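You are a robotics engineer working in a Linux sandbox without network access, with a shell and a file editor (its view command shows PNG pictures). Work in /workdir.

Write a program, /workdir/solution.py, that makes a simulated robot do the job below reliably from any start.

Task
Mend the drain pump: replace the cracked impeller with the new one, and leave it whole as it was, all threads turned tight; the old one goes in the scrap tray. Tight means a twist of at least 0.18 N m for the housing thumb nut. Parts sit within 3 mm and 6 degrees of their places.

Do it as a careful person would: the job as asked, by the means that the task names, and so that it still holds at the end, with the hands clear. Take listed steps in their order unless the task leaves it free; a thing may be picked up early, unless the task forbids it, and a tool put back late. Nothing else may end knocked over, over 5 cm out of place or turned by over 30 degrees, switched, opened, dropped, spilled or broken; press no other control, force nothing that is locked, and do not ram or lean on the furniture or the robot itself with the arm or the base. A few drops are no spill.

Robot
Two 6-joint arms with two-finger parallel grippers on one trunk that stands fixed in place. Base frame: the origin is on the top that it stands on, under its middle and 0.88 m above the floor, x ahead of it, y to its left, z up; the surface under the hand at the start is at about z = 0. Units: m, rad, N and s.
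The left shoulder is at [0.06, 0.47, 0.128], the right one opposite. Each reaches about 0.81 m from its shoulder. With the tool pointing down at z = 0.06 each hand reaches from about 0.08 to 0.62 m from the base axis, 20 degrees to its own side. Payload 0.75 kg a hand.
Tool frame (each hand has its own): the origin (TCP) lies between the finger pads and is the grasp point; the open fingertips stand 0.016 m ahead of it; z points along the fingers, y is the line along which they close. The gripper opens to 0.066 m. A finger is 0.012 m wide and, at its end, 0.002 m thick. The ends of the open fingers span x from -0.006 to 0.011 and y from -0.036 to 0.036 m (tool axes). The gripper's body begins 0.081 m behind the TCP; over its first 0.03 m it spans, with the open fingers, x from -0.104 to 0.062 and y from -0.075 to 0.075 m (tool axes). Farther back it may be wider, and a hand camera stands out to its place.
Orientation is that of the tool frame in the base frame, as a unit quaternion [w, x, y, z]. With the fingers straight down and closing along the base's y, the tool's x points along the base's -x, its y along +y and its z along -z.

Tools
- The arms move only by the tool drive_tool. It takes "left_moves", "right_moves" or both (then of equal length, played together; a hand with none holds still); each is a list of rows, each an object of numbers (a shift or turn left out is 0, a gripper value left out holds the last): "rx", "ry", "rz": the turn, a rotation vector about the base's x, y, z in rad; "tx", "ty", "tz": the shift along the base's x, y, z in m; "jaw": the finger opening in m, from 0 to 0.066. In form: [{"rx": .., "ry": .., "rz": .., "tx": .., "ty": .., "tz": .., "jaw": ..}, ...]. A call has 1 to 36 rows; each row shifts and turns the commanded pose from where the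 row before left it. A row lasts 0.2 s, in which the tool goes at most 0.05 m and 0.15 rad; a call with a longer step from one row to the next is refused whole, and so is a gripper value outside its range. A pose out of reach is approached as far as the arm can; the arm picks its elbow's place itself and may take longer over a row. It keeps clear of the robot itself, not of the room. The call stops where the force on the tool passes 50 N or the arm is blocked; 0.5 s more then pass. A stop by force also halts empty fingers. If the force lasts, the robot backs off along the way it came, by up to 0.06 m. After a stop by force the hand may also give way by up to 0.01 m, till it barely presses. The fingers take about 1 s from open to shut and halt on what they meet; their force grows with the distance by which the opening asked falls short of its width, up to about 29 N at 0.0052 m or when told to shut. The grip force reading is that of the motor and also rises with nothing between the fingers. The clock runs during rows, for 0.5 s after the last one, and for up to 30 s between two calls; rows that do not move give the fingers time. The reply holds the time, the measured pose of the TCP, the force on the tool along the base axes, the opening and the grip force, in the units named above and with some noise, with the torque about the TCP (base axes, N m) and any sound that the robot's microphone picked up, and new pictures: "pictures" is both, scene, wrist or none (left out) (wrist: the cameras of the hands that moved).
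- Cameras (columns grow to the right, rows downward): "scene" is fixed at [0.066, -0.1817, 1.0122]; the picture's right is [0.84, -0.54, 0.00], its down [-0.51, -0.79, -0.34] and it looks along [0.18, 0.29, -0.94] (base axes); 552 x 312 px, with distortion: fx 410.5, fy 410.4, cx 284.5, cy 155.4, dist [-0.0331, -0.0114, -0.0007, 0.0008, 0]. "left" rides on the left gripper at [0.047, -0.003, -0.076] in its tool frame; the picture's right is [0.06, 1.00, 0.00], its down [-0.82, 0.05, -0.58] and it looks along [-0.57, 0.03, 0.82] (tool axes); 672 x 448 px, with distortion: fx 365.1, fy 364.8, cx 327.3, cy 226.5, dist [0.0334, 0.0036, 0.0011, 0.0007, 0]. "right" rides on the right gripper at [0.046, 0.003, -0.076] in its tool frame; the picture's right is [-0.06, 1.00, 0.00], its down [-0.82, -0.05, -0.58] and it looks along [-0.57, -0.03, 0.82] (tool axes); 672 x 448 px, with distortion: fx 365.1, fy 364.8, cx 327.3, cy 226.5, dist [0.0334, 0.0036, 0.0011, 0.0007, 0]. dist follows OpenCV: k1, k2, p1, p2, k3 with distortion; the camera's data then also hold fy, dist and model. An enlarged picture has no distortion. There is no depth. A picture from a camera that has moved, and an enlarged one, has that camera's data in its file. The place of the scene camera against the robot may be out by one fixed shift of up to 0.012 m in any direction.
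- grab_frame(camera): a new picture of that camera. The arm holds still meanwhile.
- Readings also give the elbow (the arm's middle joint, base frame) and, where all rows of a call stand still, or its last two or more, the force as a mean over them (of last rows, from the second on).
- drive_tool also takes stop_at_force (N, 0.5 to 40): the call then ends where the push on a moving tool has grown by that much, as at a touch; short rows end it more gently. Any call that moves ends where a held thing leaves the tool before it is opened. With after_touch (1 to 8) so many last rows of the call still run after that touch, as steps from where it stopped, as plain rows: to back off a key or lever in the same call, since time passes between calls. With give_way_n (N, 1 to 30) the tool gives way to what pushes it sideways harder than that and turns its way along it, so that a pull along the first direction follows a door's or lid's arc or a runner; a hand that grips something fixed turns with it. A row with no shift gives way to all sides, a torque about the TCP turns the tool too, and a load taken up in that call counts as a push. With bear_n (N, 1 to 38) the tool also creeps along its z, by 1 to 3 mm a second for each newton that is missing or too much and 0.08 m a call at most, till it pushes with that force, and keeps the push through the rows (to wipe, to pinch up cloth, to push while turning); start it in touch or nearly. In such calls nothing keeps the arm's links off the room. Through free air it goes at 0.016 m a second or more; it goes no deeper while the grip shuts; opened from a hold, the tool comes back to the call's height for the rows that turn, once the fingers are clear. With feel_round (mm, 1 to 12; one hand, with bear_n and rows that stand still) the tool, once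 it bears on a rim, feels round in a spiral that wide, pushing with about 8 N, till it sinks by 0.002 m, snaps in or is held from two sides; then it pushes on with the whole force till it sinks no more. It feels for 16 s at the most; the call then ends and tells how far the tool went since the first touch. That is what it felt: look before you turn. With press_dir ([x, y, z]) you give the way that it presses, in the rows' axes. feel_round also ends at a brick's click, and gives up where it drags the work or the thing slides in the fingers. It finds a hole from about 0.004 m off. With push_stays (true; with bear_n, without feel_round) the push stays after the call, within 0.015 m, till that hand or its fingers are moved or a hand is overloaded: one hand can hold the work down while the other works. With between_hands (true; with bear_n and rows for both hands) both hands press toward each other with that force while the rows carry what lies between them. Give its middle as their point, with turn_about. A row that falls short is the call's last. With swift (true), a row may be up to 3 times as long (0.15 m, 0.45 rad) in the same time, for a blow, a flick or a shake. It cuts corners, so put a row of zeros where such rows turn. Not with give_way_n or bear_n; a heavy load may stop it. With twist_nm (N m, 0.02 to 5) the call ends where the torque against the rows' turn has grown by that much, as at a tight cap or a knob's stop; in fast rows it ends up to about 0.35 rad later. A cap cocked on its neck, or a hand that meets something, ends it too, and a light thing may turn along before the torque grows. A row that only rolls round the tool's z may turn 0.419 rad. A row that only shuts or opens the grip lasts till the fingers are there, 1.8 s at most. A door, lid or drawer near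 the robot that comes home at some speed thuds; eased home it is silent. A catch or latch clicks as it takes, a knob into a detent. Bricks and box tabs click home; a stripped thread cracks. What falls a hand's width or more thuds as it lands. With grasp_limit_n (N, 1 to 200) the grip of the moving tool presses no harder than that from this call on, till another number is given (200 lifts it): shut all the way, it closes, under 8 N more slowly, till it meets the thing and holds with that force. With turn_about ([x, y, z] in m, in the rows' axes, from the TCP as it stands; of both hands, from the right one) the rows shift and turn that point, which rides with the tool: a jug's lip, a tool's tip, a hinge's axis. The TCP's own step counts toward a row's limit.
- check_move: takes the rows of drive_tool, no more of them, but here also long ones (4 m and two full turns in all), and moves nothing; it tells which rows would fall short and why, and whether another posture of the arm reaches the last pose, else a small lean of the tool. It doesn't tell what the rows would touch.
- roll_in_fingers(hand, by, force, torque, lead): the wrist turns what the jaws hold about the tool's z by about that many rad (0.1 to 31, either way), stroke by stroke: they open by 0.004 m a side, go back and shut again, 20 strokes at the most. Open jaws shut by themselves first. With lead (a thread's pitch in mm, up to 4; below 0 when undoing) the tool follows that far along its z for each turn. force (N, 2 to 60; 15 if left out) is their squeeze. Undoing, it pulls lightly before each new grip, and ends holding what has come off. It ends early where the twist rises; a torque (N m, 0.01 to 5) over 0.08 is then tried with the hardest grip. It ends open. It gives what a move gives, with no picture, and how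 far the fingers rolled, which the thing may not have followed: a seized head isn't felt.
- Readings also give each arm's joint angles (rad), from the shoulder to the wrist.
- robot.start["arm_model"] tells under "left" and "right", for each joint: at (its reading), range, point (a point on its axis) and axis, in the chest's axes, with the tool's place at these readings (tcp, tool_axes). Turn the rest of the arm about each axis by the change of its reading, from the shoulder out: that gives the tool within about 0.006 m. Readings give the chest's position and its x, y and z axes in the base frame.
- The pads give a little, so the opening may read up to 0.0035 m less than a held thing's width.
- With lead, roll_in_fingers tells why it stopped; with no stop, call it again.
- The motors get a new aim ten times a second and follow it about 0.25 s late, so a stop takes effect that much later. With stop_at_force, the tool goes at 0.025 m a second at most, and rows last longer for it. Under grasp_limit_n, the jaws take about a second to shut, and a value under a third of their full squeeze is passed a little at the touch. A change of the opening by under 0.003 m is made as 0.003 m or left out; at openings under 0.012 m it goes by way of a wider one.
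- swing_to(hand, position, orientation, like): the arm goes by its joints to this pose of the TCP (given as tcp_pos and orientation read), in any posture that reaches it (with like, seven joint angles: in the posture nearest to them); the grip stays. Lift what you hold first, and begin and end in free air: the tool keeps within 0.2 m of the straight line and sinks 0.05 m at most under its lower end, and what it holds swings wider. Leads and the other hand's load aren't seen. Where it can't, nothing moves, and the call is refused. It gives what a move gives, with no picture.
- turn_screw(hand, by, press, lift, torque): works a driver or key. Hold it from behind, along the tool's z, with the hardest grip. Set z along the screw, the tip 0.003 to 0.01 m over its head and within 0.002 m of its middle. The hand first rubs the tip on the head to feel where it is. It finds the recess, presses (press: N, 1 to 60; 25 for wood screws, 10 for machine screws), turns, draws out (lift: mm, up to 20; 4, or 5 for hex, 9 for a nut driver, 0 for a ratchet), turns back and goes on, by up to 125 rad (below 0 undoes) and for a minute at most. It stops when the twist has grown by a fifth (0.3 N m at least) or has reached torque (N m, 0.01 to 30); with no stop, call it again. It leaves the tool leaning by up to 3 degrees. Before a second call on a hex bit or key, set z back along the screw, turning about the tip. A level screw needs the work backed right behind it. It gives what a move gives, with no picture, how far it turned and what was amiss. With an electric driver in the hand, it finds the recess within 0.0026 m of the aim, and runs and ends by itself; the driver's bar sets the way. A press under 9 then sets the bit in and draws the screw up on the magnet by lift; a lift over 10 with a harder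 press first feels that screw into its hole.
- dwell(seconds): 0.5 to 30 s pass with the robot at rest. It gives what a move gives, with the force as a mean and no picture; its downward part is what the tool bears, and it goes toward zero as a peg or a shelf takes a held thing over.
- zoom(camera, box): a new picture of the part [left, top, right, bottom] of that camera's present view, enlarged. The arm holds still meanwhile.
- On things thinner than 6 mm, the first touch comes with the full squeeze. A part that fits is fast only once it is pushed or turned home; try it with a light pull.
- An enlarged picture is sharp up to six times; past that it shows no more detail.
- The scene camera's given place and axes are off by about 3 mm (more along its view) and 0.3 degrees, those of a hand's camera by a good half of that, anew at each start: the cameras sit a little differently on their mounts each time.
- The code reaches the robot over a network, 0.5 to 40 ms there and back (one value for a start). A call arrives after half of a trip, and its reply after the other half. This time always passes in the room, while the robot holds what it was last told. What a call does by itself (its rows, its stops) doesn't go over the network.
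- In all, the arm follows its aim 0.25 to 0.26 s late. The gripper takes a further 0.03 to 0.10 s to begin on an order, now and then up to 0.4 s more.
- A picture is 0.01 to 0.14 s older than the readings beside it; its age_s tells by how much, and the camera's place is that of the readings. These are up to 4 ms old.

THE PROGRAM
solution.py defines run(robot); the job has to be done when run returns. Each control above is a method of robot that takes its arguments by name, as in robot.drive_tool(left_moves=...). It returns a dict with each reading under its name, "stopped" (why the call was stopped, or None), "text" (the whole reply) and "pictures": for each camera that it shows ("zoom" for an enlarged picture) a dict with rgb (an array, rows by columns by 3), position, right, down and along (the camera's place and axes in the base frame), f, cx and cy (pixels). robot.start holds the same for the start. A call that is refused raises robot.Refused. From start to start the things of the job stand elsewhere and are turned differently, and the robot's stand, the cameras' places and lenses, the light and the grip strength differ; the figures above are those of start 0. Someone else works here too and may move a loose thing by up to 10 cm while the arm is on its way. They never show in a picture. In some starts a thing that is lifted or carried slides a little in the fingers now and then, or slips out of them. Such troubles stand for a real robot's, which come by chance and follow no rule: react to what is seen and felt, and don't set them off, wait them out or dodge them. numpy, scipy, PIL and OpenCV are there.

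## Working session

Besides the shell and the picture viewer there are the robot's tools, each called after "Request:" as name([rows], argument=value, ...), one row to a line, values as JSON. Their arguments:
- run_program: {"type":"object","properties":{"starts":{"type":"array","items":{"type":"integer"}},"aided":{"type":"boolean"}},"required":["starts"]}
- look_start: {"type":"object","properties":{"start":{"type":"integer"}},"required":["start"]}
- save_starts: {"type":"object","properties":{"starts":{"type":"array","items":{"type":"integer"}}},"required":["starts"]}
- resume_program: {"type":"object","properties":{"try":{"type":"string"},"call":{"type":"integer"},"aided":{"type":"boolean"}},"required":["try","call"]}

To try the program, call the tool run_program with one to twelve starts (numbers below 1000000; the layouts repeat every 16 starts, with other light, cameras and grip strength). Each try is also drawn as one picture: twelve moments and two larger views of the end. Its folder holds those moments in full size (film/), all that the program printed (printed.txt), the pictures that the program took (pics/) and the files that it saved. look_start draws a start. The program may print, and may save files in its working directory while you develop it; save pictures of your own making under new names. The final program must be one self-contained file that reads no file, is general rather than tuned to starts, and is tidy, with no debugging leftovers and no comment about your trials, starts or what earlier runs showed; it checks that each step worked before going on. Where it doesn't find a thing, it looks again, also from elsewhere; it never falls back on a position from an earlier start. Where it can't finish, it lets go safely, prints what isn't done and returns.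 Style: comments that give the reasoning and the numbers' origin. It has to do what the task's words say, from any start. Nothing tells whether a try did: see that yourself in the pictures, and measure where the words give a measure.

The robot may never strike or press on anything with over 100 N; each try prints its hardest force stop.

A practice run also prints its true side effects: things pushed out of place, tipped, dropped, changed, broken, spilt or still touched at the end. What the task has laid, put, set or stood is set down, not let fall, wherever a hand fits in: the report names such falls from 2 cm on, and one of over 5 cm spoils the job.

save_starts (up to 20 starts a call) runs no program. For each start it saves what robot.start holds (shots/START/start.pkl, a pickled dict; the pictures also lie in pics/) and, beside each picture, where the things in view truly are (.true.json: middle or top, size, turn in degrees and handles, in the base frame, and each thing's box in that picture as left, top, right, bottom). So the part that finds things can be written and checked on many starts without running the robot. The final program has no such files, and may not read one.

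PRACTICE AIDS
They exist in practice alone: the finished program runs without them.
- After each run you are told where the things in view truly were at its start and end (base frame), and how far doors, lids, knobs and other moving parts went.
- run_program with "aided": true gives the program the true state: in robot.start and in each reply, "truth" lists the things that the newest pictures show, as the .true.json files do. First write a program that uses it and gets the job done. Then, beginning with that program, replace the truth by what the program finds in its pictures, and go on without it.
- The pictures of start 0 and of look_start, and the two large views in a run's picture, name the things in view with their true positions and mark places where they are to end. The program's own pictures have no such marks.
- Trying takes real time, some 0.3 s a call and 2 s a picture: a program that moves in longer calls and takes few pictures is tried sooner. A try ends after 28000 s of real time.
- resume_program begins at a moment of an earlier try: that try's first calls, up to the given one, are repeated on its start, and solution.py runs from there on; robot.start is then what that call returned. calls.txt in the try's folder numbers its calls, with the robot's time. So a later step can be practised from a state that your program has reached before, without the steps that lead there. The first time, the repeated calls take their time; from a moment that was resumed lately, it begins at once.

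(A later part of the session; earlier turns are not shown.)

```bash
cd /workdir && ls && wc -l src/*.py && cat src/a_head.py src/b_shapes.py
```

```text
build.py
dev
drop.py
ed.py
go.py
lg.sh
mont.py
pics
runs
shots
solution.py
src
src_025
src_027
src_032
src_035
src_036
src_039
src_040
start0
tab.py
   88 src/a_head.py
  137 src/b_shapes.py
  217 src/c_vision.py
  312 src/d_arm.py
  304 src/e_bench.py
  421 src/f_job.py
 1479 total
"""Mend the drain pump: swap the cracked impeller for the new one and close the pump again.

The order of work: undo both thumb nuts, lift off the housing, pull the cracked impeller and lay it
in the scrap tray, push the new one home, put the housing back, and turn both nuts tight.

The hands lie some millimetres and degrees from where they are read, while the impeller and the
housing have about 1 mm of play on their pins. So all close work is steered by the hand cameras:
outline models of the parts are fitted to the edges in a picture, which places the hand against the
pump, and a part in the hand, to about 0.3 mm. No colours are used, as each camera has its own cast.

Poses are 4 x 4 matrices in the base frame. Lengths are in m, except in the shape models (mm).
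"""
import copy
import itertools

import cv2
import numpy as np
from numpy.linalg import inv, norm
from scipy.optimize import least_squares
from scipy.spatial.transform import Rotation

MM = 0.001
DEG = np.pi / 180
UP = np.array([0.0, 0.0, 1.0])


class Setback(Exception):
    """A step did not work out; it is worth another try."""


class GiveUp(Exception):
    """The job cannot be finished."""


# ---------------------------------------------------------------------------------------- poses

def pose(rotation, position):
    T = np.eye(4)
    T[:3, :3], T[:3, 3] = rotation, position
    return T


def shift(x=0.0, y=0.0, z=0.0):
    return pose(np.eye(3), (x, y, z))


def turn(x=0.0, y=0.0, z=0.0):
    """The rotation with this rotation vector."""
    return pose(cv2.Rodrigues(np.array([x, y, z], float))[0], 0)


def apply(T, points):
    return np.asarray(points) @ T[:3, :3].T + T[:3, 3]


def between(A, B):
    """The shift and the rotation vector, along the base axes, that lead from A to B."""
    return np.r_[B[:3, 3] - A[:3, 3], Rotation.from_matrix(B[:3, :3] @ A[:3, :3].T).as_rotvec()]


def moved(T, step):
    """The inverse of between: moved(A, between(A, B)) is B."""
    return pose((turn(*step[3:]) @ T)[:3, :3], T[:3, 3] + step[:3])


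def unit(vectors):
    return vectors / (norm(vectors, axis=-1, keepdims=True) + 1e-12)


def wrapped(angle, period=2 * np.pi):
    return (angle + period / 2) % period - period / 2


def heading(vector):
    return np.arctan2(vector[1], vector[0])


def tilt(T):
    return np.arccos(np.clip(T[2, 2], -1, 1))


def upright(T):
    return shift(*T[:3, 3]) @ turn(z=heading(T[:3, 0]))


DOWN = turn(y=np.pi)  # fingers down, closing along y; the hand's camera then looks toward +x


# --------------------------------------------------------------------------------------- shapes

class Prism:
    """A prism over an anticlockwise polygon, given in mm. A shape model is a list of prisms.

    show names the edges that can be seen in pictures: t(op), b(ottom), s(ides), or r(idges), which
    are sides that show however blunt they are. A solid prism is convex and hides what lies behind it.
    With rounding, it is the core of a body that is so much larger all round and whose edges show
    only against the background.
    """

    def __init__(self, corners, z0, z1, show="tbs", solid=True, rounding=0.0):
        ring = np.c_[corners, np.zeros(len(corners))] * MM
        low, high = z0 * MM * UP, z1 * MM * UP
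        faces = unit(np.cross(np.roll(ring, -1, 0) - ring, UP))
        samples = []
        for a, b, face, last in zip(ring, np.roll(ring, -1, 0), faces, np.roll(faces, 1, 0)):
            edges = {"t": (a + high, b + high, UP), "b": (a + low, b + low, -UP),
                     "s": (a + low, a + high, last), "r": (a + low, a + high, last)}
            for start, end, other in (edges[kind] for kind in show):
                count = int(np.ceil(norm(end - start) / (2 * MM)))
                sharp = show == "r" or not rounding and face @ other < 0.5
                samples += [np.r_[start + (end - start) * (k + 0.5) / count, unit(end - start),
                                  face, other, sharp] for k in range(count)]
        samples = np.array(samples).reshape(-1, 13)
        self.points, self.sharp, self.rounding = samples[:, :3], samples[:, 12] > 0, rounding * MM
        self.vectors = samples[:, 3:12].reshape(-1, 3, 3)  # along the edge; its two faces' normals
        self.solid = solid
        ring = ring[::max(1, len(ring) // 16)]  # 16 sides are enough for hiding things
        self.hull = np.vstack([ring + low, ring + high])
        self.normals = np.vstack([unit(np.cross(np.roll(ring, -1, 0) - ring, UP)), -UP, UP])
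        self.anchors = np.vstack([ring, low, high])

    def placed(self, T):
        other = copy.copy(self)
        other.points, other.hull, other.anchors = (
            apply(T, p) for p in (self.points, self.hull, self.anchors))
        other.vectors, other.normals = (v @ T[:3, :3].T for v in (self.vectors, self.normals))
        return other

    def edges(self, eye):
        """Points on the edges that face the eye, and the edges' directions there."""
        sight = eye - self.points
        facing = (np.einsum("ijk,ik->ij", self.vectors[:, 1:], sight) > 0).sum(1)
        seen = (facing == 1) | (facing == 2) & self.sharp
        points, vectors = self.points[seen], self.vectors[seen]
        if self.rounding:
            out = unit(np.cross(sight[seen], vectors[:, 0]))
            side = np.sign((out * vectors[:, 1:].sum(1)).sum(1, keepdims=True))
            points = points + self.rounding * side * out
        return points, vectors[:, 0]

    def heights(self, points):
        """How far each point lies outside each face."""
        return points @ self.normals.T - (self.normals * self.anchors).sum(1)

    def hides(self, points, eye):
        """Which of the points' lines of sight pass more than 0.3 mm deep through this prism."""
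        room = -self.heights(points) - 0.3 * MM
        rate = (eye - points) @ self.normals.T + 1e-15
        crossing = room / rate
        return np.where(rate < 0, crossing, 0).max(1) < np.where(rate > 0, crossing, 1).min(1)


def cylinder(radius, z0, z1, show="tbs", solid=True):
    angles = np.linspace(0, 2 * np.pi, max(16, int(3.2 * radius)), endpoint=False)
    return Prism(radius * np.c_[np.cos(angles), np.sin(angles)], z0, z1, show, solid)


def box(x0, x1, y0, y1, z0, z1, show="tbs", solid=True, rounding=0.0):
    r = rounding
    corners = [(x0 + r, y0 + r), (x1 - r, y0 + r), (x1 - r, y1 - r), (x0 + r, y1 - r)]
    return Prism(corners, z0 + r, z1 - r, show, solid, rounding)


def rounded(x, y, radius):
    """The corners of a rectangle that reaches to x and y each way and is rounded off."""
    angles = np.arange(11.25, 360, 22.5) * DEG
    circle = np.c_[np.cos(angles), np.sin(angles)]
    return radius * circle + np.sign(circle) * (x - radius, y - radius)


def knurl(degrees, radii, show):
    """A thumb nut's rim of 18 teeth, each with corners at these angles and radii."""
    angles = (20 * np.arange(18)[:, None] + degrees).ravel() * DEG
    return Prism(np.tile(radii, 18)[:, None] * np.c_[np.cos(angles), np.sin(angles)], 4, 14, show, solid=False)


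def placed(T, model):
    return [prism.placed(T) for prism in model]


def outline(model, T, eye, thin=1):
    """The visible edge points of a model at pose T (each thin-th), with the edges' directions."""
    eye = apply(inv(T), eye)
    points, along = (np.vstack(x)[::thin] for x in zip(*(prism.edges(eye) for prism in model)))
    for prism in model:
        if prism.solid:
            seen = ~prism.hides(points, eye)
            points, along = points[seen], along[seen]
    return apply(T, points), along @ T[:3, :3].T


# The sizes are measured from close pictures of the parts. The pump's frame has its origin where the
# shaft meets the top of the motor's plate; the studs lie along y and the outlet points along -x.
# Each loose part has its origin in the middle of its underside.
BOARD_DROP, TABLE_DROP = 82 * MM, 94 * MM  # from the plate down to the work board and to the table
STUD_Y, STUD_TOP, SHAFT_TOP = 47 * MM, 17 * MM, 21.5 * MM
MOTOR = [
    box(-55, 55, -75, 75, -82, -64, "ts", rounding=2),  # foot
    box(-26, 54, -34, 34, -68, -25, ""),  # core and coil
    box(-38, 38, -58, 58, -7, 0, rounding=2),  # plate
    cylinder(26.3, 0, 3.4, "t"), cylinder(26.9, 0, 2.4, "t"),  # boss and its sealing ring
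    cylinder(2.9, 7, 20.5, "ts"), cylinder(5.5, 5, 7),  # shaft and its washer
    Prism([(-29, -34), (-29, -26.7), (-36.4, -30.3)], 0, 0, "t", solid=False),  # painted arrow
    *(cylinder(2.9, 0, 15.8).placed(shift(y=y)) for y in (STUD_Y, -STUD_Y)),
]
HOUSING = [
    cylinder(31, 0, 35.6), cylinder(27, 0, 30, "b", solid=False),  # body and its mouth
    box(-10, 10, -57, -26.5, 0, 6.8), box(-10, 10, 26.5, 57, 0, 6.8),  # ears, with their holes
    *(cylinder(3.6, 0, 6.8, solid=False, show="tb").placed(shift(y=y)) for y in (STUD_Y, -STUD_Y)),
    cylinder(16, 35.6, 54, "bs"), cylinder(16.9, 55, 57, "s"),  # neck and its bead
    cylinder(16, 50, 61.8, "t"), cylinder(13, 50, 61.8, "t", solid=False),  # its rim
    box(-26, -10, -29, -10, 9, 29, ""),  # root of the outlet
    *placed(shift(0, -18.6 * MM, 19 * MM) @ turn(y=-np.pi / 2),  # outlet
            [cylinder(10, 30, 63, "s"), cylinder(10, 0, 71.6, "t"),
             cylinder(7.5, 60, 71.6, "t", solid=False)]),
]
NUT = [knurl([-7, -3, 3, 7], [12.05, 13.25, 13.25, 12.05], "tb"), cylinder(12.2, 4, 14, ""),
       knurl([-3, 3], [13.25, 13.25], "r"),  # the crests of its teeth
       cylinder(7.1, 0.3, 4, "bs"), cylinder(3.36, 0.3, 14, "tb", solid=False)]  # collar and hole
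IMPELLER = [cylinder(21.1, 0, 1.3), cylinder(2.7, 0, 15, "b", solid=False),  # disc and bore
            cylinder(6.55, 1.3, 22.4, "ts"),  # hub and six vanes
            *(box(5, 20.6, -0.96, 0.96, 1.3, 11.7, "ts").placed(turn(z=(30 + 60 * k) * DEG))
              for k in range(6))]
TRAY = [Prism(rounded(50, 60, 10), 23, 25, "t"), Prism(rounded(47.3, 57.3, 7.3), 4, 25, "t", False),
        Prism(rounded(47.5, 57.5, 8), 2, 20, "b", False, rounding=2)]
```

```bash
cd /workdir && cat src/c_vision.py
```

```text
# --------------------------------------------------------------------------------------- vision

GOOD_FIT = 0.52  # a right fit finds edges under 0.65 to 0.95 of an outline, a wrong one under 0.4
# Springs that tie a fit's three shifts and three turns to the guess, in square pixels per m or rad squared.
# NEAR_TILT makes a degree weigh as much as ten edge points that are a pixel off.
ANY_POSE, NEAR_TILT, SAME_PLANE = np.array([[0] * 6, [0, 0, 0, 3e4, 3e4, 0], [0, 0, 1e12, 1e10, 1e10, 0]])


class View:
    """A picture without distortion, with the pose T of its camera and a mask of usable pixels."""

    def __init__(self, picture):
        self.f = np.array([picture["f"], picture.get("fy", picture["f"])])
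        self.middle = np.array([picture["cx"], picture["cy"]])
        rgb = np.ascontiguousarray(picture["rgb"])
        if picture.get("dist") is not None:
            K = np.vstack([np.c_[np.diag(self.f), self.middle], UP])
            maps = cv2.initUndistortRectifyMap(K, np.array(picture["dist"], float), None, K,
                                               rgb.shape[1::-1], cv2.CV_32FC1)
            rgb = cv2.remap(rgb, *maps, cv2.INTER_CUBIC, borderMode=cv2.BORDER_REPLICATE)
        axes = np.array([picture["right"], picture["down"], picture["along"]]).T
        self.T = pose(Rotation.from_matrix(axes).as_matrix(), picture["position"])
        self.size = np.array(rgb.shape[1::-1])
        # The square root gives edges in the shade about the weight of those in the light.
        self.image = cv2.GaussianBlur(16 * np.sqrt(rgb.astype(np.float32) + 4), (0, 0), 0.7)
        self.mask = np.zeros(rgb.shape[:2], np.uint8)
        self.mask[8:-8, 14:-14] = 1  # undistorting smears the border
        self.responses = {}

    def pixels(self, points):
        local = (np.asarray(points) - self.T[:3, 3]) @ self.T[:3, :3]
        return local[..., :2] / np.maximum(local[..., 2:], 5 * MM) * self.f + self.middle

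    def scale(self, point):
        """Pixels per metre at this point."""
        return self.f[0] / max((point - self.T[:3, 3]) @ self.T[:3, 2], 0.02)

    def at_height(self, pixel, z):
        ray = self.T[:3, :3] @ np.r_[(pixel - self.middle) / self.f, 1]
        return self.T[:3, 3] + ray * (z - self.T[2, 3]) / ray[2]

    def usable(self, pixels):
        column, row = np.clip(pixels, 0, self.size - 1).astype(int).T
        return self.mask[row, column] > 0

    def plain(self, pixels):
        """For each pixel, whether all round it is in view, and whether no edge runs there.

        Grain and soft shadows change a picture by less than 10 within 7 pixels.
        """
        smooth = cv2.GaussianBlur(self.image, (0, 0), 1.5)
        contrast = cv2.morphologyEx(smooth, cv2.MORPH_GRADIENT, np.ones((7, 7))).max(2)
        column, row = np.clip(pixels, 0, self.size - 1).astype(int).transpose(2, 0, 1)
        return cv2.erode(self.mask, np.ones((15, 15)))[row, column] > 0, contrast[row, column] < 10

    def cover(self, points):
        """Leave out the convex body with these corners, and 4 pixels round it."""
        hull = cv2.convexHull(self.pixels(points).round().astype(np.int32))
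        cv2.fillPoly(self.mask, [hull], 0)
        cv2.polylines(self.mask, [hull], True, 0, 8)
        self.responses = {}

    def across(self, points, along):
        """The pixels of edge points, and the directions across the edges in the picture."""
        pixels = self.pixels(points)
        tangent = unit(self.pixels(points + 0.1 * MM * along) - pixels)
        return pixels, tangent[:, ::-1] * [-1, 1]

    def trace(self, model, T, cell, thin=1):
        """Like across, for a model's outline; also gives each direction as one of 8.

        Points that fall into one cell count once, or a ring that is seen edge-on would outweigh all else.
        """
        pixels, across = self.across(*outline(model, T, self.T[:3, 3], thin))
        direction = (heading(across.T) * 8 / np.pi).round().astype(int) % 8
        cells = pixels // (cell * self.scale(T[:3, 3]))
        _, kept = np.unique(cells @ [8, 1e6] + direction, return_index=True)
        return pixels[kept], across[kept], direction[kept]

    def nearest_edges(self, pixels, across, span):
        """For each pixel, the offset of the best edge within span, and its strength (0: none)."""
        offsets = np.arange(-span - 1, span + 1.1, 0.5)
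        lines = pixels[:, None] + offsets[:, None] * across[:, None]
        profile = 0
        for side in (-1.5, 0, 1.5):  # three lines side by side even out the grain
            x, y = (lines + side * across[:, None, ::-1] * [1, -1]).astype(np.float32).T
            profile = profile + cv2.remap(self.image, x.T, y.T, cv2.INTER_LINEAR,
                                          borderMode=cv2.BORDER_REPLICATE) / 3
        slope = np.sqrt(((profile[:, 2:] - profile[:, :-2]) ** 2).mean(2))
        before, here, after, offsets = slope[:, :-2], slope[:, 1:-1], slope[:, 2:], offsets[2:-2]
        peak = (here > before) & (here >= after) & (here > 2)  # grain stays under 2 a pixel
        merit = peak * np.sqrt(here) * np.exp(-(offsets / span) ** 2)
        best = np.arange(len(pixels)), merit.argmax(1)
        a, b, c = before[best], here[best], after[best]
        vertex = np.clip(0.5 * (a - c) / (a - 2 * b + c - 1e-9), -0.5, 0.5)
        return offsets[best[1]] + 0.5 * vertex, b * peak[best]

    def response(self, shrink):
        """How clearly an edge runs across each of 8 directions, in a picture so many times smaller."""
        if not self.responses:
            smooth = cv2.GaussianBlur(self.image, (0, 0), 0.7)
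            dx, dy = (cv2.Sobel(smooth, -1, k, 1 - k, scale=1 / 8) for k in (1, 0))
            slopes = np.array([np.sqrt(((dx * np.cos(a) + dy * np.sin(a)) ** 2).mean(2))
                               for a in np.arange(8) * np.pi / 8], np.float32)
            slopes /= slopes.max(0) + 4  # so that strong edges do not drown faint ones
            self.responses[0] = (slopes - np.roll(slopes, 4, 0)) * self.mask
        if shrink not in self.responses:
            self.responses[shrink] = np.array([cv2.GaussianBlur(r, (0, 0), shrink)[::shrink, ::shrink]
                                               for r in self.responses[0]])
        return self.responses[shrink]


def search(view, model, guesses, span, grain, even=False):
    """Slide each guessed pose by up to span, at its height, to where its outline meets most edges.

    grain is how far the outline may lie off the edges. With even, all directions count about alike, so
    that one long edge does not pass for half of an outline. Returns (merit, pose) pairs, best first.
    """
    found = []
    for T in guesses:
        scale = view.scale(T[:3, 3])
        shrink = max(1, round(grain * scale))
        reach = int(np.ceil(span * scale / shrink))
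        pixels, _, direction = view.trace(model, T, min(3 * grain, 4 * MM), thin=2)
        seen = (abs(pixels - view.size / 2) < view.size / 2 + reach * shrink).all(1)
        if seen.sum() < 20:
            continue
        column, row = (pixels[seen] / shrink).round().astype(int).T + reach + 1
        direction = direction[seen]
        padded = np.pad(view.response(shrink), [(0, 0)] + [(2 * reach + 1, 2 * reach + 2)] * 2)
        windows = np.lib.stride_tricks.sliding_window_view(padded, (2 * reach + 1,) * 2, (1, 2))
        weights = 1 / (1 + 30 * even * np.bincount(direction)[direction] / len(direction))
        merit = np.tensordot(weights / weights.sum() * seen.mean(), windows[direction, row, column], 1)
        slide = (np.array(np.unravel_index(merit.argmax(), merit.shape))[::-1] - reach) * shrink
        place = view.at_height(view.pixels(T[:3, 3]) + slide, T[2, 3])
        found.append((merit.max() * np.hypot(1.5, shrink), pose(T[:3, :3], place)))
    return sorted(found, key=lambda entry: -entry[0])


def refine(view, model, T, spans, springs, anchor):
    """Pull a model's outline onto the nearest edges by robust Gauss-Newton steps."""
    damping = np.diag(springs + ([1e3] * 3 + [10] * 3))
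    for span in spans:
        points, along = outline(model, T, view.T[:3, 3])
        pixels, across = view.across(points, along)
        seen = view.usable(pixels)
        if seen.sum() < 7 * (springs == 0).sum():
            return 0.0, T
        local, pixels, across = apply(inv(T), points[seen]), pixels[seen], across[seen]
        offset, strength = view.nearest_edges(pixels, across, span)
        edges = pixels + offset[:, None] * across
        rates = np.array([((view.pixels(points[seen] + 1e-6 * axis) - pixels) * across).sum(1)
                          for axis in np.eye(3)]).T / 1e-6
        J = np.c_[rates, np.cross(points[seen] - T[:3, 3], rates)]
        for _ in range(5):
            miss = ((edges - view.pixels(apply(T, local))) * across).sum(1)
            weighted = J.T * (strength / (strength + 6) / (1 + (4 * miss / span) ** 2))
            T = moved(T, np.linalg.solve(weighted @ J + damping, weighted @ miss + springs * between(T, anchor)))
    return np.mean((abs(miss) < 1) & (strength > 0)), T


def fit(view, model, guesses, springs=ANY_POSE):
    """The best fit near the guessed poses: the share of the outline that lies on edges, and the pose."""
    fits = [refine(view, model, T, (8, 6, 4, 3, 2, 2), springs, guesses[0]) for T in guesses]
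    for a, b, c in (1, 1, 1), (-1, -1, 1), (1, -1, -1), (-1, 1, -1):
        # An outline can catch on a neighbouring edge, so shake it by 1% in depth and 1.5 degrees.
        T = max(fits, key=lambda entry: entry[0])[1]
        shake = np.r_[0.01 * c * (T[:3, 3] - view.T[:3, 3]), 0.02 * a, 0.02 * b, 0]
        fits.append(refine(view, model, moved(T, shake), (6, 4, 3, 2, 2), springs, guesses[0]))
    return max(fits, key=lambda entry: entry[0])


def votes(view, model, T):
    """Each outline point's vote on a pose (1 on an edge, -1 off it, 0 out of view), and its direction."""
    pixels, across, _ = view.trace(model, T, 2 * MM)
    offset, strength = view.nearest_edges(pixels, across, 2)
    return view.usable(pixels) * np.where((abs(offset) < 1) & (strength > 0), 1, -1), across


# One finger in the tool frame with the grip shut (mm): three of its edges, and its corners.
FINGER_EDGES = MM * np.array([[(-0.6, 0, 16.3), (-17.3, 4.6, -30)],
                              [(-0.6, -0.1, 16.3), (9.1, -0.1, 16.3)],
                              [(9.1, 2.5, 16.3), (18.6, 21.8, -30)]])
FINGER_HULLS = [MM * np.array(corners) for corners in (
    [(-0.6, 0, 16.3), (9.1, 0, 16.3), (9.1, 2.5, 16.3), (22.7, 30, -50), (-33.5, 9, -75)],
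    [(22.7, 30, -50), (30, 60, -60), (-30, 60, -75), (-33.5, 9, -75)])]


def on_fingers(points, opening):
    """These points of the finger model, on each of the two fingers."""
    return [(points + [0, opening / 2, 0]) * [1, side, 1] for side in (1, -1)]


def find_mount(view, mount, opening):
    """Correct a camera's pose on its hand, which is up to 4 mm off, by where it sees the fingers."""
    ends = np.vstack(on_fingers(FINGER_EDGES, opening))
    points = np.linspace(ends[:, 0], ends[:, 1], 18)[1:-1].reshape(-1, 3)
    along = np.tile(unit(ends[:, 1] - ends[:, 0]), (16, 1))

    def seen_after(step):
        view.T = moved(mount, step)
        return view.across(points, along)

    def misses(step, edges, across):
        return np.r_[((edges - seen_after(step)[0]) * across).sum(1), 300 * step]

    grid = itertools.product(*(np.linspace(-4 * MM, 4 * MM, count) for count in (9, 11, 5)))
    step = max((np.r_[offset, 0, 0, 0] for offset in grid),
               key=lambda s: np.minimum(view.nearest_edges(*seen_after(s), 2)[1], 25).mean())
    for span in (8, 4, 2):
        pixels, across = seen_after(step)
        offset, strength = view.nearest_edges(pixels, across, span)
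        found = pixels + offset[:, None] * across, across * (strength > 6)[:, None]
        step = least_squares(misses, step, args=found, loss="soft_l1", f_scale=0.5, x_scale=MM).x
    return moved(mount, step)
```

```bash
cd /workdir && cat src/d_arm.py
```

```text
# ----------------------------------------------------------------------------------------- arms

JOINTS = [0, 1, 3, 4, 5, 6]  # of the seven joint readings, the third is not used
# Shoulder and elbow stick, then slip by 1 to 4 mm at the hand; the wrist joints hardly do. So the
# last millimetres are made by the wrist alone, with the shoulder's lift if the height is off.
WRIST, WRIST_AND_LIFT = [3, 4, 5], [1, 3, 4, 5]
# How far (rad) the command leads each joint while it creeps forward (first row) and backward, with
# the hand 0.37 m from the shoulder, and the change per metre of reach. Each move corrects these.
LEAD = np.array([[4, 3, 0, 1, -6, 6], [-4, -18, -19, -1, -7, -4]]) / 1000
LEAD_PER_REACH = np.array([[0, -25, 0, 0, 0, 0], [0, -95, -25, 0, 0, 0]]) / 1000
ROW_KEYS = ("tx", "ty", "tz", "rx", "ry", "rz")
WIDE_OPEN = 0.066


class Arm:
    """One arm with its gripper and camera. Its moves aim at true poses, not at read ones."""

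    def __init__(self, robot, name):
        self.robot, self.name, self.side = robot, name, 1 if name == "left" else -1
        model = robot.start["arm_model"][name]
        self.axes = unit(np.array(model["axis"], float)[JOINTS])
        self.pivots, self.zero, self.limits = (
            np.array(model[key], float)[JOINTS] for key in ("point", "at", "range"))
        self.tool = pose(Rotation.from_matrix(np.array(model["tool_axes"]).T).as_matrix(), model["tcp"])
        chest = robot.start["chest position"]
        self.pivots, self.tool = self.pivots + chest, shift(*chest) @ self.tool
        self.error = np.zeros(6)  # from the read pose to the true one; see correction
        self.error_at_pump = self.error  # the last error measured on the closed pump
        self.held, self.hold = None, np.eye(4)  # the part in the fingers; its pose in the tool frame
        self.rest = None  # a pose of the hand in which that part can be set down
        self.lead, self.sounds, self.still = LEAD.copy(), "", True
        self.read(robot.start)
        self.command = self.q + self.leads(self.q).mean(0)  # the joint angles the motors aim at
        self.lens = View(robot.start["pictures"][name])
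        self.mount = find_mount(self.lens, inv(self.reading) @ self.lens.T, self.opening)

    # Kinematics

    def forward(self, q):
        """The tool's pose and its Jacobian at these joint angles."""
        T, axes, pivots = np.eye(4), [], []
        for axis, pivot, angle in zip(self.axes, self.pivots, q - self.zero):
            axes.append(T[:3, :3] @ axis)
            pivots.append(apply(T, pivot))
            T = T @ shift(*pivot) @ turn(*axis * angle) @ shift(*-pivot)
        T = T @ self.tool
        return T, np.c_[np.cross(axes, T[:3, 3] - np.array(pivots)), axes].T

    def solve(self, target, q):
        """The joint angles for a read pose, in the posture of q."""
        for _ in range(40):
            T, J = self.forward(q)
            step = np.linalg.solve(J, between(T, target))
            q = q + step * min(1, 0.3 / (abs(step[:5]).max() + 1e-12))
            if abs(step).max() < 1e-5:
                break
        return wrapped(q)

    def posture(self, target):
        """Like solve, but always with the wrist bent the same way; it can give each pose in two."""
        q = self.solve(target, self.q)
        return q if q[4] > 0 else self.solve(target, np.r_[q[:3], q[3] + np.pi, -q[4], q[5] + np.pi])

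    def stretch(self, target):
        """The distance from the shoulder to the wrist, which is 0.2 m behind the TCP."""
        return norm(apply(self.as_read(target), -0.2 * UP) - self.pivots[1])

    def reaches(self, target):
        """Whether the arm works well there: elbow and wrist bent, and no joint near a stop.

        The straighter the wrist, the more it spins for a small move. It must not be bent upward either,
        as it would come straight on the way there.
        """
        if self.stretch(target) > 0.590:  # straight, the arm spans 0.606 m
            return False
        goal = self.as_read(target)
        q = self.posture(goal)
        return (norm(between(self.forward(q)[0], goal)) < MM and q[4] > 0.35 and abs(q[3]) < 2.1
                and np.minimum(q - self.limits[:, 0], self.limits[:, 1] - q).min() > 0.1 / q[4])

    def drawn_in(self, target):
        """The pose, moved toward the shoulder at its height as far as is needed to reach it."""
        inward = unit(self.pivots[1, :2] - target[:2, 3])
        for _ in range(200):
            if self.stretch(target) > 0.597:
                target = shift(*inward * MM) @ target
        return target

    # True and read poses

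    def correction(self, T):
        """The reading's error near T. Its rotation arises in the arm, so it swings round with it."""
        swing = turn(z=heading(T[:3, 3] - self.pivots[1]))
        return np.r_[self.error[:3], apply(swing, self.error[3:])]

    def as_read(self, target):
        return moved(target, -self.correction(target))

    @property
    def pose(self):
        return moved(self.reading, self.correction(self.reading))

    def is_at(self, true_pose):
        step = between(self.reading, true_pose)
        swing = turn(z=-heading(true_pose[:3, 3] - self.pivots[1]))
        self.error = np.r_[step[:3], apply(swing, step[3:])]

    def off(self, target):
        """What is left of the way to a pose of the hand, measured at the underside of what it holds."""
        return between(self.pose @ self.hold, target @ self.hold)

    # Motion

    def read(self, reply):
        w, x, y, z = reply[self.name + "_orientation"]
        self.reading = pose(Rotation.from_quat([x, y, z, w]).as_matrix(), reply[self.name + "_tcp_pos"])
        # The pose is read more finely than the joints are.
        self.q = self.solve(self.reading, np.array(reply[self.name + "_joint angles"])[JOINTS])
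        self.opening = reply[self.name + "_gripper_width"]
        self.push, self.twist = reply[self.name + "_ft_force"][2], reply[self.name + "_wrist_torque"][2]
        self.sounds += " ".join(line for line in reply["text"].splitlines() if line.startswith("heard"))

    def leads(self, q):
        reach = norm(self.forward(q)[0][:2, 3] - self.pivots[1, :2])
        return self.lead + LEAD_PER_REACH * (reach - 0.37)

    def rows_to(self, command, pace=0.03, spin=0.13, ease=False):
        """Rows that take the motors' aim to these joint angles, the TCP along a straight line."""
        start, first, last = self.command, self.forward(self.command)[0], self.forward(command)[0]
        line = last[:3, 3] - first[:3, 3]
        way = [self.forward(q)[0] for q in np.linspace(start, command, 5)]
        angle = 4 * max(norm(between(A, B)[3:]) for A, B in zip(way, way[1:]))
        count = int(max(norm(line) / pace, angle / spin)) + 1
        shares = np.cumsum([1] * (count - 1) + ([0.6, 0.3, 0.1] if ease else [1])) / count
        rows, T = [], first
        for share in shares:
            rotation = self.forward(start + share * (command - start))[0][:3, :3]
            # The robot rounds rows to four places; do the same, so as not to lose track of its aim.
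            step = between(T, pose(rotation, first[:3, 3] + share * line)).round(4)
            rows.append(dict(zip(ROW_KEYS, step.tolist())))
            T = moved(T, step)
        self.command = self.solve(T, command)
        return rows

    def drive(self, rows):
        self.still = False
        for first in range(0, len(rows), 36):
            reply = self.robot.drive_tool(**{self.name + "_moves": rows[first:first + 36]})
            self.read(reply)
            if reply["stopped"]:  # the motors now aim at where the hand is
                self.lead = LEAD.copy()
                self.command = self.q + self.leads(self.q).mean(0)
                self.settle()  # fingers that have lost their hold shut meanwhile
                raise Setback(f"a stop ({reply['stopped']})")
            self.check_hold()

    def settle(self):
        """Wait until hand and fingers stand still: a joint can creep on by 2 mm after a move."""
        for _ in range(8):
            if not self.still:
                before = np.r_[self.reading[:3, 3], self.opening / 2]
                self.read(self.robot.dwell(seconds=0.5))
                self.still = abs(np.r_[self.reading[:3, 3], self.opening / 2] - before).max() < 0.35 * MM
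        self.check_hold()

    def check_hold(self):
        part = self.held
        if part and self.opening < part.width - 8 * MM:
            part.lost = True
            self.forget_held()
            raise Setback(f"the {part.name} slipped out")

    def go(self, target, joints=None, pace=0.03, jaw=None, touching=False):
        """Move to a true pose in one go, leading each joint by what its friction takes.

        With joints, only these move, and the tilt that comes of it is let be.
        """
        goal = self.as_read(self.drawn_in(target))
        before, J = self.q, self.forward(self.q)[1]
        if joints is None:
            way = between(self.reading, goal)
            q = np.clip(self.posture(goal), *self.limits.T * 0.99)
            if q[4] < min(before[4], 0.12):
                raise Setback("the wrist would come straight")
            first, last = (np.linalg.solve(j, way) for j in (J, self.forward(q)[1]))
            first[5] = last[5] = q[5] - before[5]  # the roll may take the long way round
        else:
            way = between(self.reading @ self.hold, goal @ self.hold)
            J[:3] += np.cross(J[3:].T, self.reading[:3, :3] @ self.hold[:3, 3]).T
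            kept = [0, 1, 5] if joints == WRIST else [0, 1, 2, 5]
            first = last = np.zeros(6)
            last[joints] = np.linalg.solve(J[np.ix_(kept, joints)], way[kept])
            q = before + last

        def led(angles, motion):
            forward, backward = self.leads(angles)
            return angles + (forward + backward + (forward - backward) * np.clip(motion / 0.002, -1, 1)) / 2

        rows = self.rows_to(led(before, first))
        rows += self.rows_to(led(q, last), pace, ease=abs(q - before).max() > 0.02)
        if jaw and not self.held:
            rows[0]["jaw"] = jaw
        self.drive(rows)
        if not touching:
            self.settle()
            gain = np.where(abs(self.q - before) < 0.002, 0.7, 0.4)  # more for a joint that stuck
            share = np.where([last > 0, last < 0], 1, 0.2) * (abs(last) > 0.003)
            share[:, 3:5] = 1  # these two have next to no play, so both directions are as one
            self.lead += gain * share * np.clip(q - self.q, -0.01, 0.01)

    def steer(self, aim, tolerance, tries=8):
        """Move until the hand is within tolerance of the pose that aim() gives after each move."""
        target = aim()
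        for _ in range(tries):
            off = abs(self.off(target))
            sideways, level = norm(off[:2]), norm(off[3:5]) < 1.5 * DEG
            at_height = off[2] < max(tolerance, 1.5 * MM)
            if sideways < tolerance and at_height and level and off[5] < 15 * tolerance:
                return
            if sideways > 4 * MM or off[2] > 5 * MM or not level:
                self.go(target)
            else:
                self.go(target, WRIST if at_height else WRIST_AND_LIFT)
            target = aim()
        if norm(self.off(target)[:3]) > 4 * MM + tolerance:
            raise Setback("the hand does not get to its place")

    def lower(self, target, joints=None):
        """Sink toward a pose in short steps. Tells whether something stopped the hand above it.

        Friction alone can hold up a short step, or read as a push; a touch does both.
        """
        step = 3 * MM
        for _ in range(40):
            left = -self.off(target)[2]
            if left < MM:
                return False
            self.go(shift(z=left - step) @ target, joints, pace=3 * MM, touching=True)
            stuck = left + self.off(target)[2] < 0.2 * step
            if stuck and step > 3 * MM and (self.push > 7 or step > 10 * MM):
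                return True
            step = step + 2 * MM if stuck else 3 * MM
        return True

    def pull(self, limit):
        """Raise the hand by 25 mm, off any pin. Give up where it trails its aim by limit (1 mm is 1 N)."""
        start = self.pose
        for rise in np.arange(6 * MM, 25 * MM + limit, 6 * MM):
            self.go(shift(z=rise) @ start, pace=4 * MM, touching=True)
            risen = self.pose[2, 3] - start[2, 3]
            if risen > 22 * MM:
                return True
            if rise - risen > limit:
                break
        self.go(start, touching=True)
        return False

    def slack(self):
        """Rows that take the strain off the joints, so that the hand neither creeps nor lunges."""
        return self.rows_to(self.q + self.leads(self.q).mean(0))

    def roll_to(self, angle):
        """Rows that roll the last joint to this angle; a pure roll may go at 0.419 rad a row."""
        angle = np.clip(angle, *self.limits[5] * 0.995)
        return self.rows_to(np.r_[self.command[:5], angle], spin=0.4)

    def mean_twist(self):
        """The torque about the vertical, from four readings: one alone has 0.03 N m of noise."""
        readings = [self.twist]
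        for _ in range(3):
            self.read(self.robot.dwell(seconds=0.5))
            readings.append(self.twist)
        return np.mean(readings)

    # Gripper and camera

    def grip(self, part):
        self.drive(self.slack() + [{"jaw": 0.0}, {}])
        if abs(self.opening - part.width) > 3.5 * MM:
            self.drive([{"jaw": part.width + 12 * MM}])
            raise Setback(f"the fingers did not close on the {part.name}")
        self.held, self.hold = part, inv(self.pose) @ part.pose

    def release(self):
        self.drive(self.slack())
        if self.held:
            self.forget_held()
        self.drive([{"jaw": min(self.opening + 12 * MM, WIDE_OPEN)}, {}])

    def forget_held(self):
        self.held.pose = self.pose @ self.hold
        self.held, self.hold = None, np.eye(4)

    def look(self, at=None, width=None):
        """A picture from the hand, without the fingers; enlarged to this width round a point, if given."""
        self.settle()
        if at is None:
            view = View(self.robot.grab_frame(camera=self.name)["pictures"][self.name])
        else:
            lens = self.lens
            lens.T = self.pose @ self.mount
            half = lens.size / 2 * np.clip(max(width, 0.075) * lens.scale(at) / lens.size[0], 1 / 6, 0.9)
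            middle = np.clip(lens.pixels(at), half, lens.size - 1 - half)
            corners = np.r_[middle - half, middle + half].round().astype(int).tolist()
            view = View(self.robot.zoom(camera=self.name, box=corners)["pictures"]["zoom"])
        view.T = self.pose @ self.mount
        for hull in FINGER_HULLS:
            for corners in on_fingers(hull, self.opening):
                view.cover(apply(self.pose, corners))
        return view
```

```bash
cd /workdir && cat src/e_bench.py
```

```text
# ---------------------------------------------------------------------------------------- bench

TIPS = np.array([3, 0, 16.3]) * MM  # the middle of the fingers' ends in the tool frame
CELL, FAR = 5 * MM, 0.55
CELLS = np.stack(np.mgrid[0.10:FAR:CELL, -0.44:0.52:CELL], -1)  # the bench within the arms' reach


def hand_at(point, yaw=0.0, lean=0.0):
    """The hand's pose with the fingertips at a point and the camera looking toward yaw."""
    return shift(*point) @ turn(z=yaw) @ turn(y=lean) @ DOWN @ shift(*-TIPS)


class Thing:
    """A thing of the job, which looks the same after each turn by period.

    Its model fits nearly as well after the motion likeness, if there is one. faces tells the ways in
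    which it can lie, by what then points up: degrees from its z axis, and round that from its x axis.
    doubts are the turns by which a pose that is seen from afar may be out.
    """

    period, likeness, faces, doubts = 360 * DEG, None, [(0, 0)], []

    def __init__(self, name, model, **traits):
        self.name, self.model = name, model
        self.corners = np.vstack([prism.hull for prism in model])
        self.radius = norm(self.corners[:, :2], axis=1).max()
        self.pose = None  # where it was last seen
        self.fitted = self.lost = False  # whether it is on the pump; whether it has left its pose
        vars(self).update(traits)

    @property
    def toppled(self):
        return self.pose is not None and tilt(self.pose) > 50 * DEG

    def middle(self, T):
        return apply(T, (self.corners.min(0) + self.corners.max(0)) / 2)

    def turns(self, grain, period):
        """Turns through one period, in steps that move its rim by about grain."""
        count = int(np.ceil(period * self.radius / grain))
        return [turn(z=wrapped(period * k / count, period)) for k in range(count)]

    def grounded(self, T):
        """The pose, shifted so that the thing touches the plane z = 0 with its middle over the origin."""
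        return shift(*-self.middle(T)[:2], -apply(T, self.corners)[:, 2].min()) @ T

    def attitudes(self, faces, grain):
        """All the ways in which it can lie at the origin on these faces."""
        return [spin @ self.grounded(turn(y=-down * DEG) @ turn(z=-around * DEG)) for down, around in faces
                for spin in self.turns(grain, 2 * np.pi if down % 180 else self.period)]


class Part(Thing):
    """A part of the pump, with a seat in the pump's frame. Its faces are those of its convex hull.

    Standing, it is gripped with the fingertips so high over its underside (tips), and at the pump the
    hand looks toward facing. Toppled, it is gripped across its axis at the height waist. widths are
    the openings read in these two grips.
    """

    facing = None
    # A small part may hang over the board's edge, tilted by up to 30 degrees.
    doubts = [turn(0.45 * np.cos(angle), 0.45 * np.sin(angle)) for angle in np.arange(8) * 45 * DEG]

    @property
    def width(self):
        return self.widths[int(self.toppled)]


class Nut(Part):
    period, likeness, faces = 20 * DEG, shift(z=18 * MM) @ turn(x=np.pi), [(0, 0), (90, 0), (180, 0)]
    tips, waist, widths = 6 * MM, 9 * MM, (24 * MM, 24 * MM)
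    # From afar, one that stands on its edge looks much like one that lies flat.
    doubts = Part.doubts + [turn(z=angle) @ shift(-9 * MM, 0, 13 * MM) @ turn(y=90 * DEG)
                            for angle in np.arange(36) * 10 * DEG]


class Impeller(Part):
    period, faces = 60 * DEG, [(0, 0), (92, 30), (138, 0), (180, 0)]
    seat, tips, waist, widths = shift(z=7 * MM), 16 * MM, 4 * MM, (12 * MM, 40.5 * MM)


class Housing(Part):
    likeness, doubts = turn(z=np.pi), [turn(z=angle * DEG) for angle in range(60, 360, 60)]
    faces = [(0, 0), (90, 158), (90, 202), (120, 135), (120, 180), (120, 225), (121, 310), (127, 76), (180, 0)]
    seat, tips, waist, widths = np.eye(4), 42 * MM, 53 * MM, (31 * MM, 31 * MM)
    facing = 18 * DEG  # so that both ears and, past them, two opposite corners of the plate are in view


class Bench:
    """The two arms, and what they have seen of the things on the bench."""

    def __init__(self, robot):
        self.arms = self.left, self.right = Arm(robot, "left"), Arm(robot, "right")
        self.busy = self.right  # the arm that is over the bench
        # The fingers pass between a nut and the housing only while they close along the pump's x;
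        # from the outer side, the camera has the whole pump in view.
        self.nuts = [Nut(f"{name} thumb nut", NUT, fitted=True, seat=shift(0, side * STUD_Y, 7 * MM),
                         facing=-side * 90 * DEG) for name, side in (("left", 1), ("right", -1))]
        self.housing = Housing("housing", HOUSING, fitted=True)
        self.old, self.new = Impeller("cracked impeller", IMPELLER, fitted=True), Impeller("new impeller", IMPELLER)
        self.parts = [*self.nuts, self.housing, self.old, self.new]
        self.pump = Thing("pump", self.pump_model(), likeness=turn(z=np.pi))
        self.tray = Thing("scrap tray", TRAY, period=180 * DEG)
        self.board = 0.008  # the height of the work board, to 0.01 m until the pump is found
        self.bare = np.zeros(CELLS.shape[:2], bool)

    def pump_model(self):
        """The pump as it stands. Nuts and impellers turn, so they only hide what is behind them."""
        model = MOTOR + HOUSING * self.housing.fitted
        return model + [cylinder(part.radius / MM + 0.5, 0, 21, "").placed(part.seat)
                        for part in self.parts if part.fitted and part is not self.housing]

    def on_pump(self, part, T):
        """Whether a part at this pose is on its pin, high or low."""
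        local = inv(self.pump.pose @ part.seat) @ T
        return norm(local[:2, 3]) < 5 * MM and abs(local[2, 3]) < 20 * MM

    def pump_hand(self, arm, part, T, lean=0.0):
        facing = -arm.side * 90 * DEG if part.facing is None else part.facing
        return hand_at(T[:3, 3] + part.tips * UP, heading(self.pump.pose[:, 0]) + facing, lean)

    # Moving about

    def rise(self, arm):
        """Go straight up to where the hand and its load clear the pump, which is 0.144 m high."""
        missing = self.board + 0.19 - arm.pose[2, 3]
        if missing > 0.07:  # far out, the arm has to draw in as it rises; not so near the bench
            arm.go(shift(z=0.05) @ arm.pose)
            missing = self.board + 0.19 - arm.pose[2, 3]
        if missing > 5 * MM:
            arm.go(shift(z=missing) @ arm.pose)

    def withdraw(self, arm):
        self.rise(arm)
        arm.go(hand_at((0.27, 0.38 * arm.side, 0.22)))

    def travel(self, arm, target, jaw=None):
        """Go to a pose over the top of all things, once the other arm has made way."""
        if self.busy is not arm:
            self.withdraw(self.busy)
            self.busy = arm
        way = between(arm.pose, target)
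        if norm(way[:2]) > 15 * MM or norm(way[3:]) > 25 * DEG:
            self.rise(arm)
            if target[2, 3] < self.board + 0.18:
                arm.go(shift(z=self.board + 0.19 - target[2, 3]) @ target, jaw=jaw)
        arm.go(target, jaw=jaw)

    # Looking

    def sight_pump(self, arm):
        """Learn the hand's true pose from how it sees the pump.

        From close by, the open pump shows too little to tell the hand's tilt well, so that starts from
        what the closed one told. Past a held housing, only the plate's corners show.
        """
        springs, span = ANY_POSE, 25 * MM
        if arm.held is self.housing:
            springs, span = SAME_PLANE, 10 * MM
        elif not self.housing.fitted:
            springs, arm.error[3:5] = NEAR_TILT, arm.error_at_pump[3:5]
        view, model = arm.look(), self.pump_model()
        for prism in arm.held.model if arm.held else []:
            view.cover(apply(arm.pose @ arm.hold, prism.hull))
        guesses = [self.pump.pose @ turn(z=yaw * DEG) for yaw in range(-6, 7, 2)]
        guesses = [T for _, T in search(view, model, guesses, span, MM)[:2]]
        score, T = fit(view, model, [self.pump.pose] + guesses, springs)
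        if score < GOOD_FIT:
            self.pump.lost = True
            raise Setback("the pump is not clearly seen")
        arm.is_at(self.pump.pose @ inv(T) @ arm.pose)
        if self.housing.fitted:
            arm.error_at_pump = arm.error

    def recognise(self, arm, part, guesses, span, strict=False):
        """Look closely for a part within span of the guessed poses, and note its pose if it is there."""
        view = arm.look(part.middle(guesses[0]), 3 * (part.radius + span))
        grain = part.radius / 25
        turned = [T @ spin for T in guesses for spin in part.turns(3 * grain, part.period)
                  if abs(heading(spin[:, 0])) < 31 * DEG]
        found = [T for _, T in search(view, part.model, turned, span, grain)[:6]]
        score, T = fit(view, part.model, guesses[:1] + found)
        if score < GOOD_FIT or abs((T - guesses[0])[2, 3]) > 0.04:  # or a likeness of another size
            return False
        if strict and part.likeness is not None:
            T = max(T, fit(view, part.model, [T @ part.likeness])[1],
                    key=lambda U: votes(view, part.model, U)[0].sum())
        vote, across = votes(view, part.model, T)
        # A sliver of outline fits almost anywhere; but the hand that takes a toppled part may see no more.
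        if abs(vote).mean() < 0.35 and (part.lost or not part.toppled):
            return False
        # One long edge can back half of an outline, so a new find needs a majority in each direction.
        if strict and np.linalg.eigvalsh(across.T * vote @ across).min() < 0:
            return False
        part.pose, part.lost = T, False
        return True

    def look_round(self, near):
        """Yield an arm and its view from each of the places that overlook the bench, nearest first."""
        places = [(0.12, 0.06), (0.13, 0.20), (0.18, 0.33), (0.13, -0.12), (0.16, -0.27),
                  (0.29, 0.08), (0.29, 0.20), (0.30, 0.33), (0.28, -0.08), (0.28, -0.24)]
        # The clear part of a view, between the fingers, lies about 0.1 m ahead of the hand.
        for x, y in sorted(places, key=lambda place: norm(near[:2] - place - (0.1, 0))):
            arm = self.left if y > 0 else self.right
            self.travel(arm, hand_at((x, y, 0.26)), WIDE_OPEN)
            view = arm.look()
            seen, plain = view.plain(view.pixels(np.insert(CELLS, 2, self.board, axis=2)))
            self.bare[seen] = plain[seen]
            yield arm, view

    def candidates(self, view, part, faces):
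        """For the four places in a view that look most like a part, the likeliest poses of it there."""
        grain, even = max(part.radius / 20, MM), part is not self.pump
        # Over 8 cm, the outline changes little.
        anchors = [shift(x, y, self.board) for x, y in CELLS[8::16, 8::16].reshape(-1, 2)]
        if part.lost and part in self.parts:  # it may have fallen on the motor's plate
            anchors += [self.pump.pose @ shift(y=y) for y in (-0.03, 0.03)]
        anchors = [T for T in anchors if (abs(view.pixels(T[:3, 3]) / view.size - 0.5) < 0.65).all()]
        guesses = [T @ attitude for attitude in part.attitudes(faces, 5 * grain) for T in anchors]
        found = search(view, part.model, guesses, 45 * MM, grain, even)[:20 + 20 * len(faces)]
        guesses = [moved(T, np.r_[np.zeros(5), k * grain / part.radius]) for _, T in found for k in (-1.7, 0, 1.7)]
        places = []
        for _, T in search(view, part.model, guesses, 10 * MM, grain / 2, even):
            near = [poses for poses in places if norm((T - poses[0])[:2, 3]) < 1.3 * part.radius]
            if not near and T[0, 3] < FAR:
                places.append([T])
            elif near and all(norm(between(T, U)[3:]) > 10 * DEG for U in near[0]):
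                near[0].append(T)
        return [poses[:2 + 4 * len(faces)] for poses in places[:4]]

    def confirm(self, arm, part):
        """Whether what was just seen is neither a like thing that is known, nor a picture on the leaflet.

        A picture stands nearer or farther than its size suggests, so it shifts as the hand moves.
        """
        x, y, _ = place = part.pose[:3, 3]
        lookout, part.lost = arm.pose, True
        alike = [self.pump] if part is self.tray else [
            twin for twin in self.parts if twin.model is part.model and twin is not part]
        if x > FAR or any(norm((other.pose[:3, 3] - place)[:2]) < 1.3 * part.radius for other in alike):
            return False
        self.travel(arm, hand_at((min(x - 0.04, 0.44), y, self.board + 0.18)))
        if not self.recognise(arm, part, [part.pose], 20 * MM, strict=True):
            self.travel(arm, lookout)
        return not part.lost

    def find(self, part, near):
        """Search the bench for a thing, twice if need be. Returns the arm that then has it in view."""
        for any_face in (part.lost, True):
            for arm, view in self.look_round(np.asarray(near)):
                for faces in (part.faces[:1], part.faces[1:] * any_face):
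                    for poses in self.candidates(view, part, faces):
                        guesses = poses + [poses[0] @ R for R in part.doubts]
                        if self.recognise(arm, part, guesses, 15 * MM) and self.confirm(arm, part):
                            return arm
        raise GiveUp(f"the {part.name} is nowhere to be seen")

    def find_again(self, part):
        """Find a thing that has been moved or dropped. A part may have stayed on its pin."""
        before, arm, part.lost = part.pose, self.busy, True
        if part is self.pump:
            part.model = self.pump_model()
            self.find(part, before[:3, 3])
            # The bare motor looks the same end for end, so take the lesser of the two turns.
            yaw = wrapped(heading(part.pose[:, 0]) - heading(before[:, 0]), np.pi)
            part.pose = moved(before, np.r_[(part.pose - before)[:2, 3], 0, 0, 0, yaw])
            for other in self.parts:
                if other.fitted and other.pose is not None:
                    other.pose = part.pose @ inv(before) @ other.pose
            return
        seat = self.pump.pose @ part.seat
        if norm((before - seat)[:2, 3]) < 0.03:
            self.travel(arm, shift(z=0.05) @ self.pump_hand(arm, part, seat), WIDE_OPEN)
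            self.recognise(arm, part, [shift(z=z * MM) @ seat for z in (0, 8, 16)], 15 * MM)
        part.fitted = not part.lost and self.on_pump(part, part.pose)
        if part.lost:
            self.find(part, before[:3, 3])

    def find_pump(self):
        """Place the pump in the base frame, from two sightings 0.17 m apart.

        The hand's read position is good to a few millimetres, its read orientation is not. So the
        pump's heading is taken from the line between the two positions.
        """
        self.find(self.pump, near=(0.2, 0.05))
        self.pump.pose = upright(self.pump.pose)
        seen, read = [], []
        for point, yaw in (((-0.09, -0.03, 0.12), 20 * DEG), ((0, 0.11, 0.12), -90 * DEG)):
            self.travel(self.left, self.pump.pose @ hand_at(point, yaw))
            self.sight_pump(self.left)
            hand = inv(self.pump.pose) @ self.left.pose
            seen.append(hand[:3, 3])
            read.append(self.left.reading[:3, 3])
        yaw = heading(read[1] - read[0]) - heading(seen[1] - seen[0])
        self.pump.pose = shift(*np.mean(read, 0)) @ turn(z=yaw) @ shift(*-np.mean(seen, 0))
        self.left.is_at(self.pump.pose @ hand)
        self.board = self.pump.pose[2, 3] - BOARD_DROP
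        self.travel(self.right, self.pump.pose @ hand_at((-0.02, -0.12, 0.12), 80 * DEG))
        self.sight_pump(self.right)
        for part in self.parts:
            if part.fitted:
                part.pose = self.pump.pose @ part.seat
```

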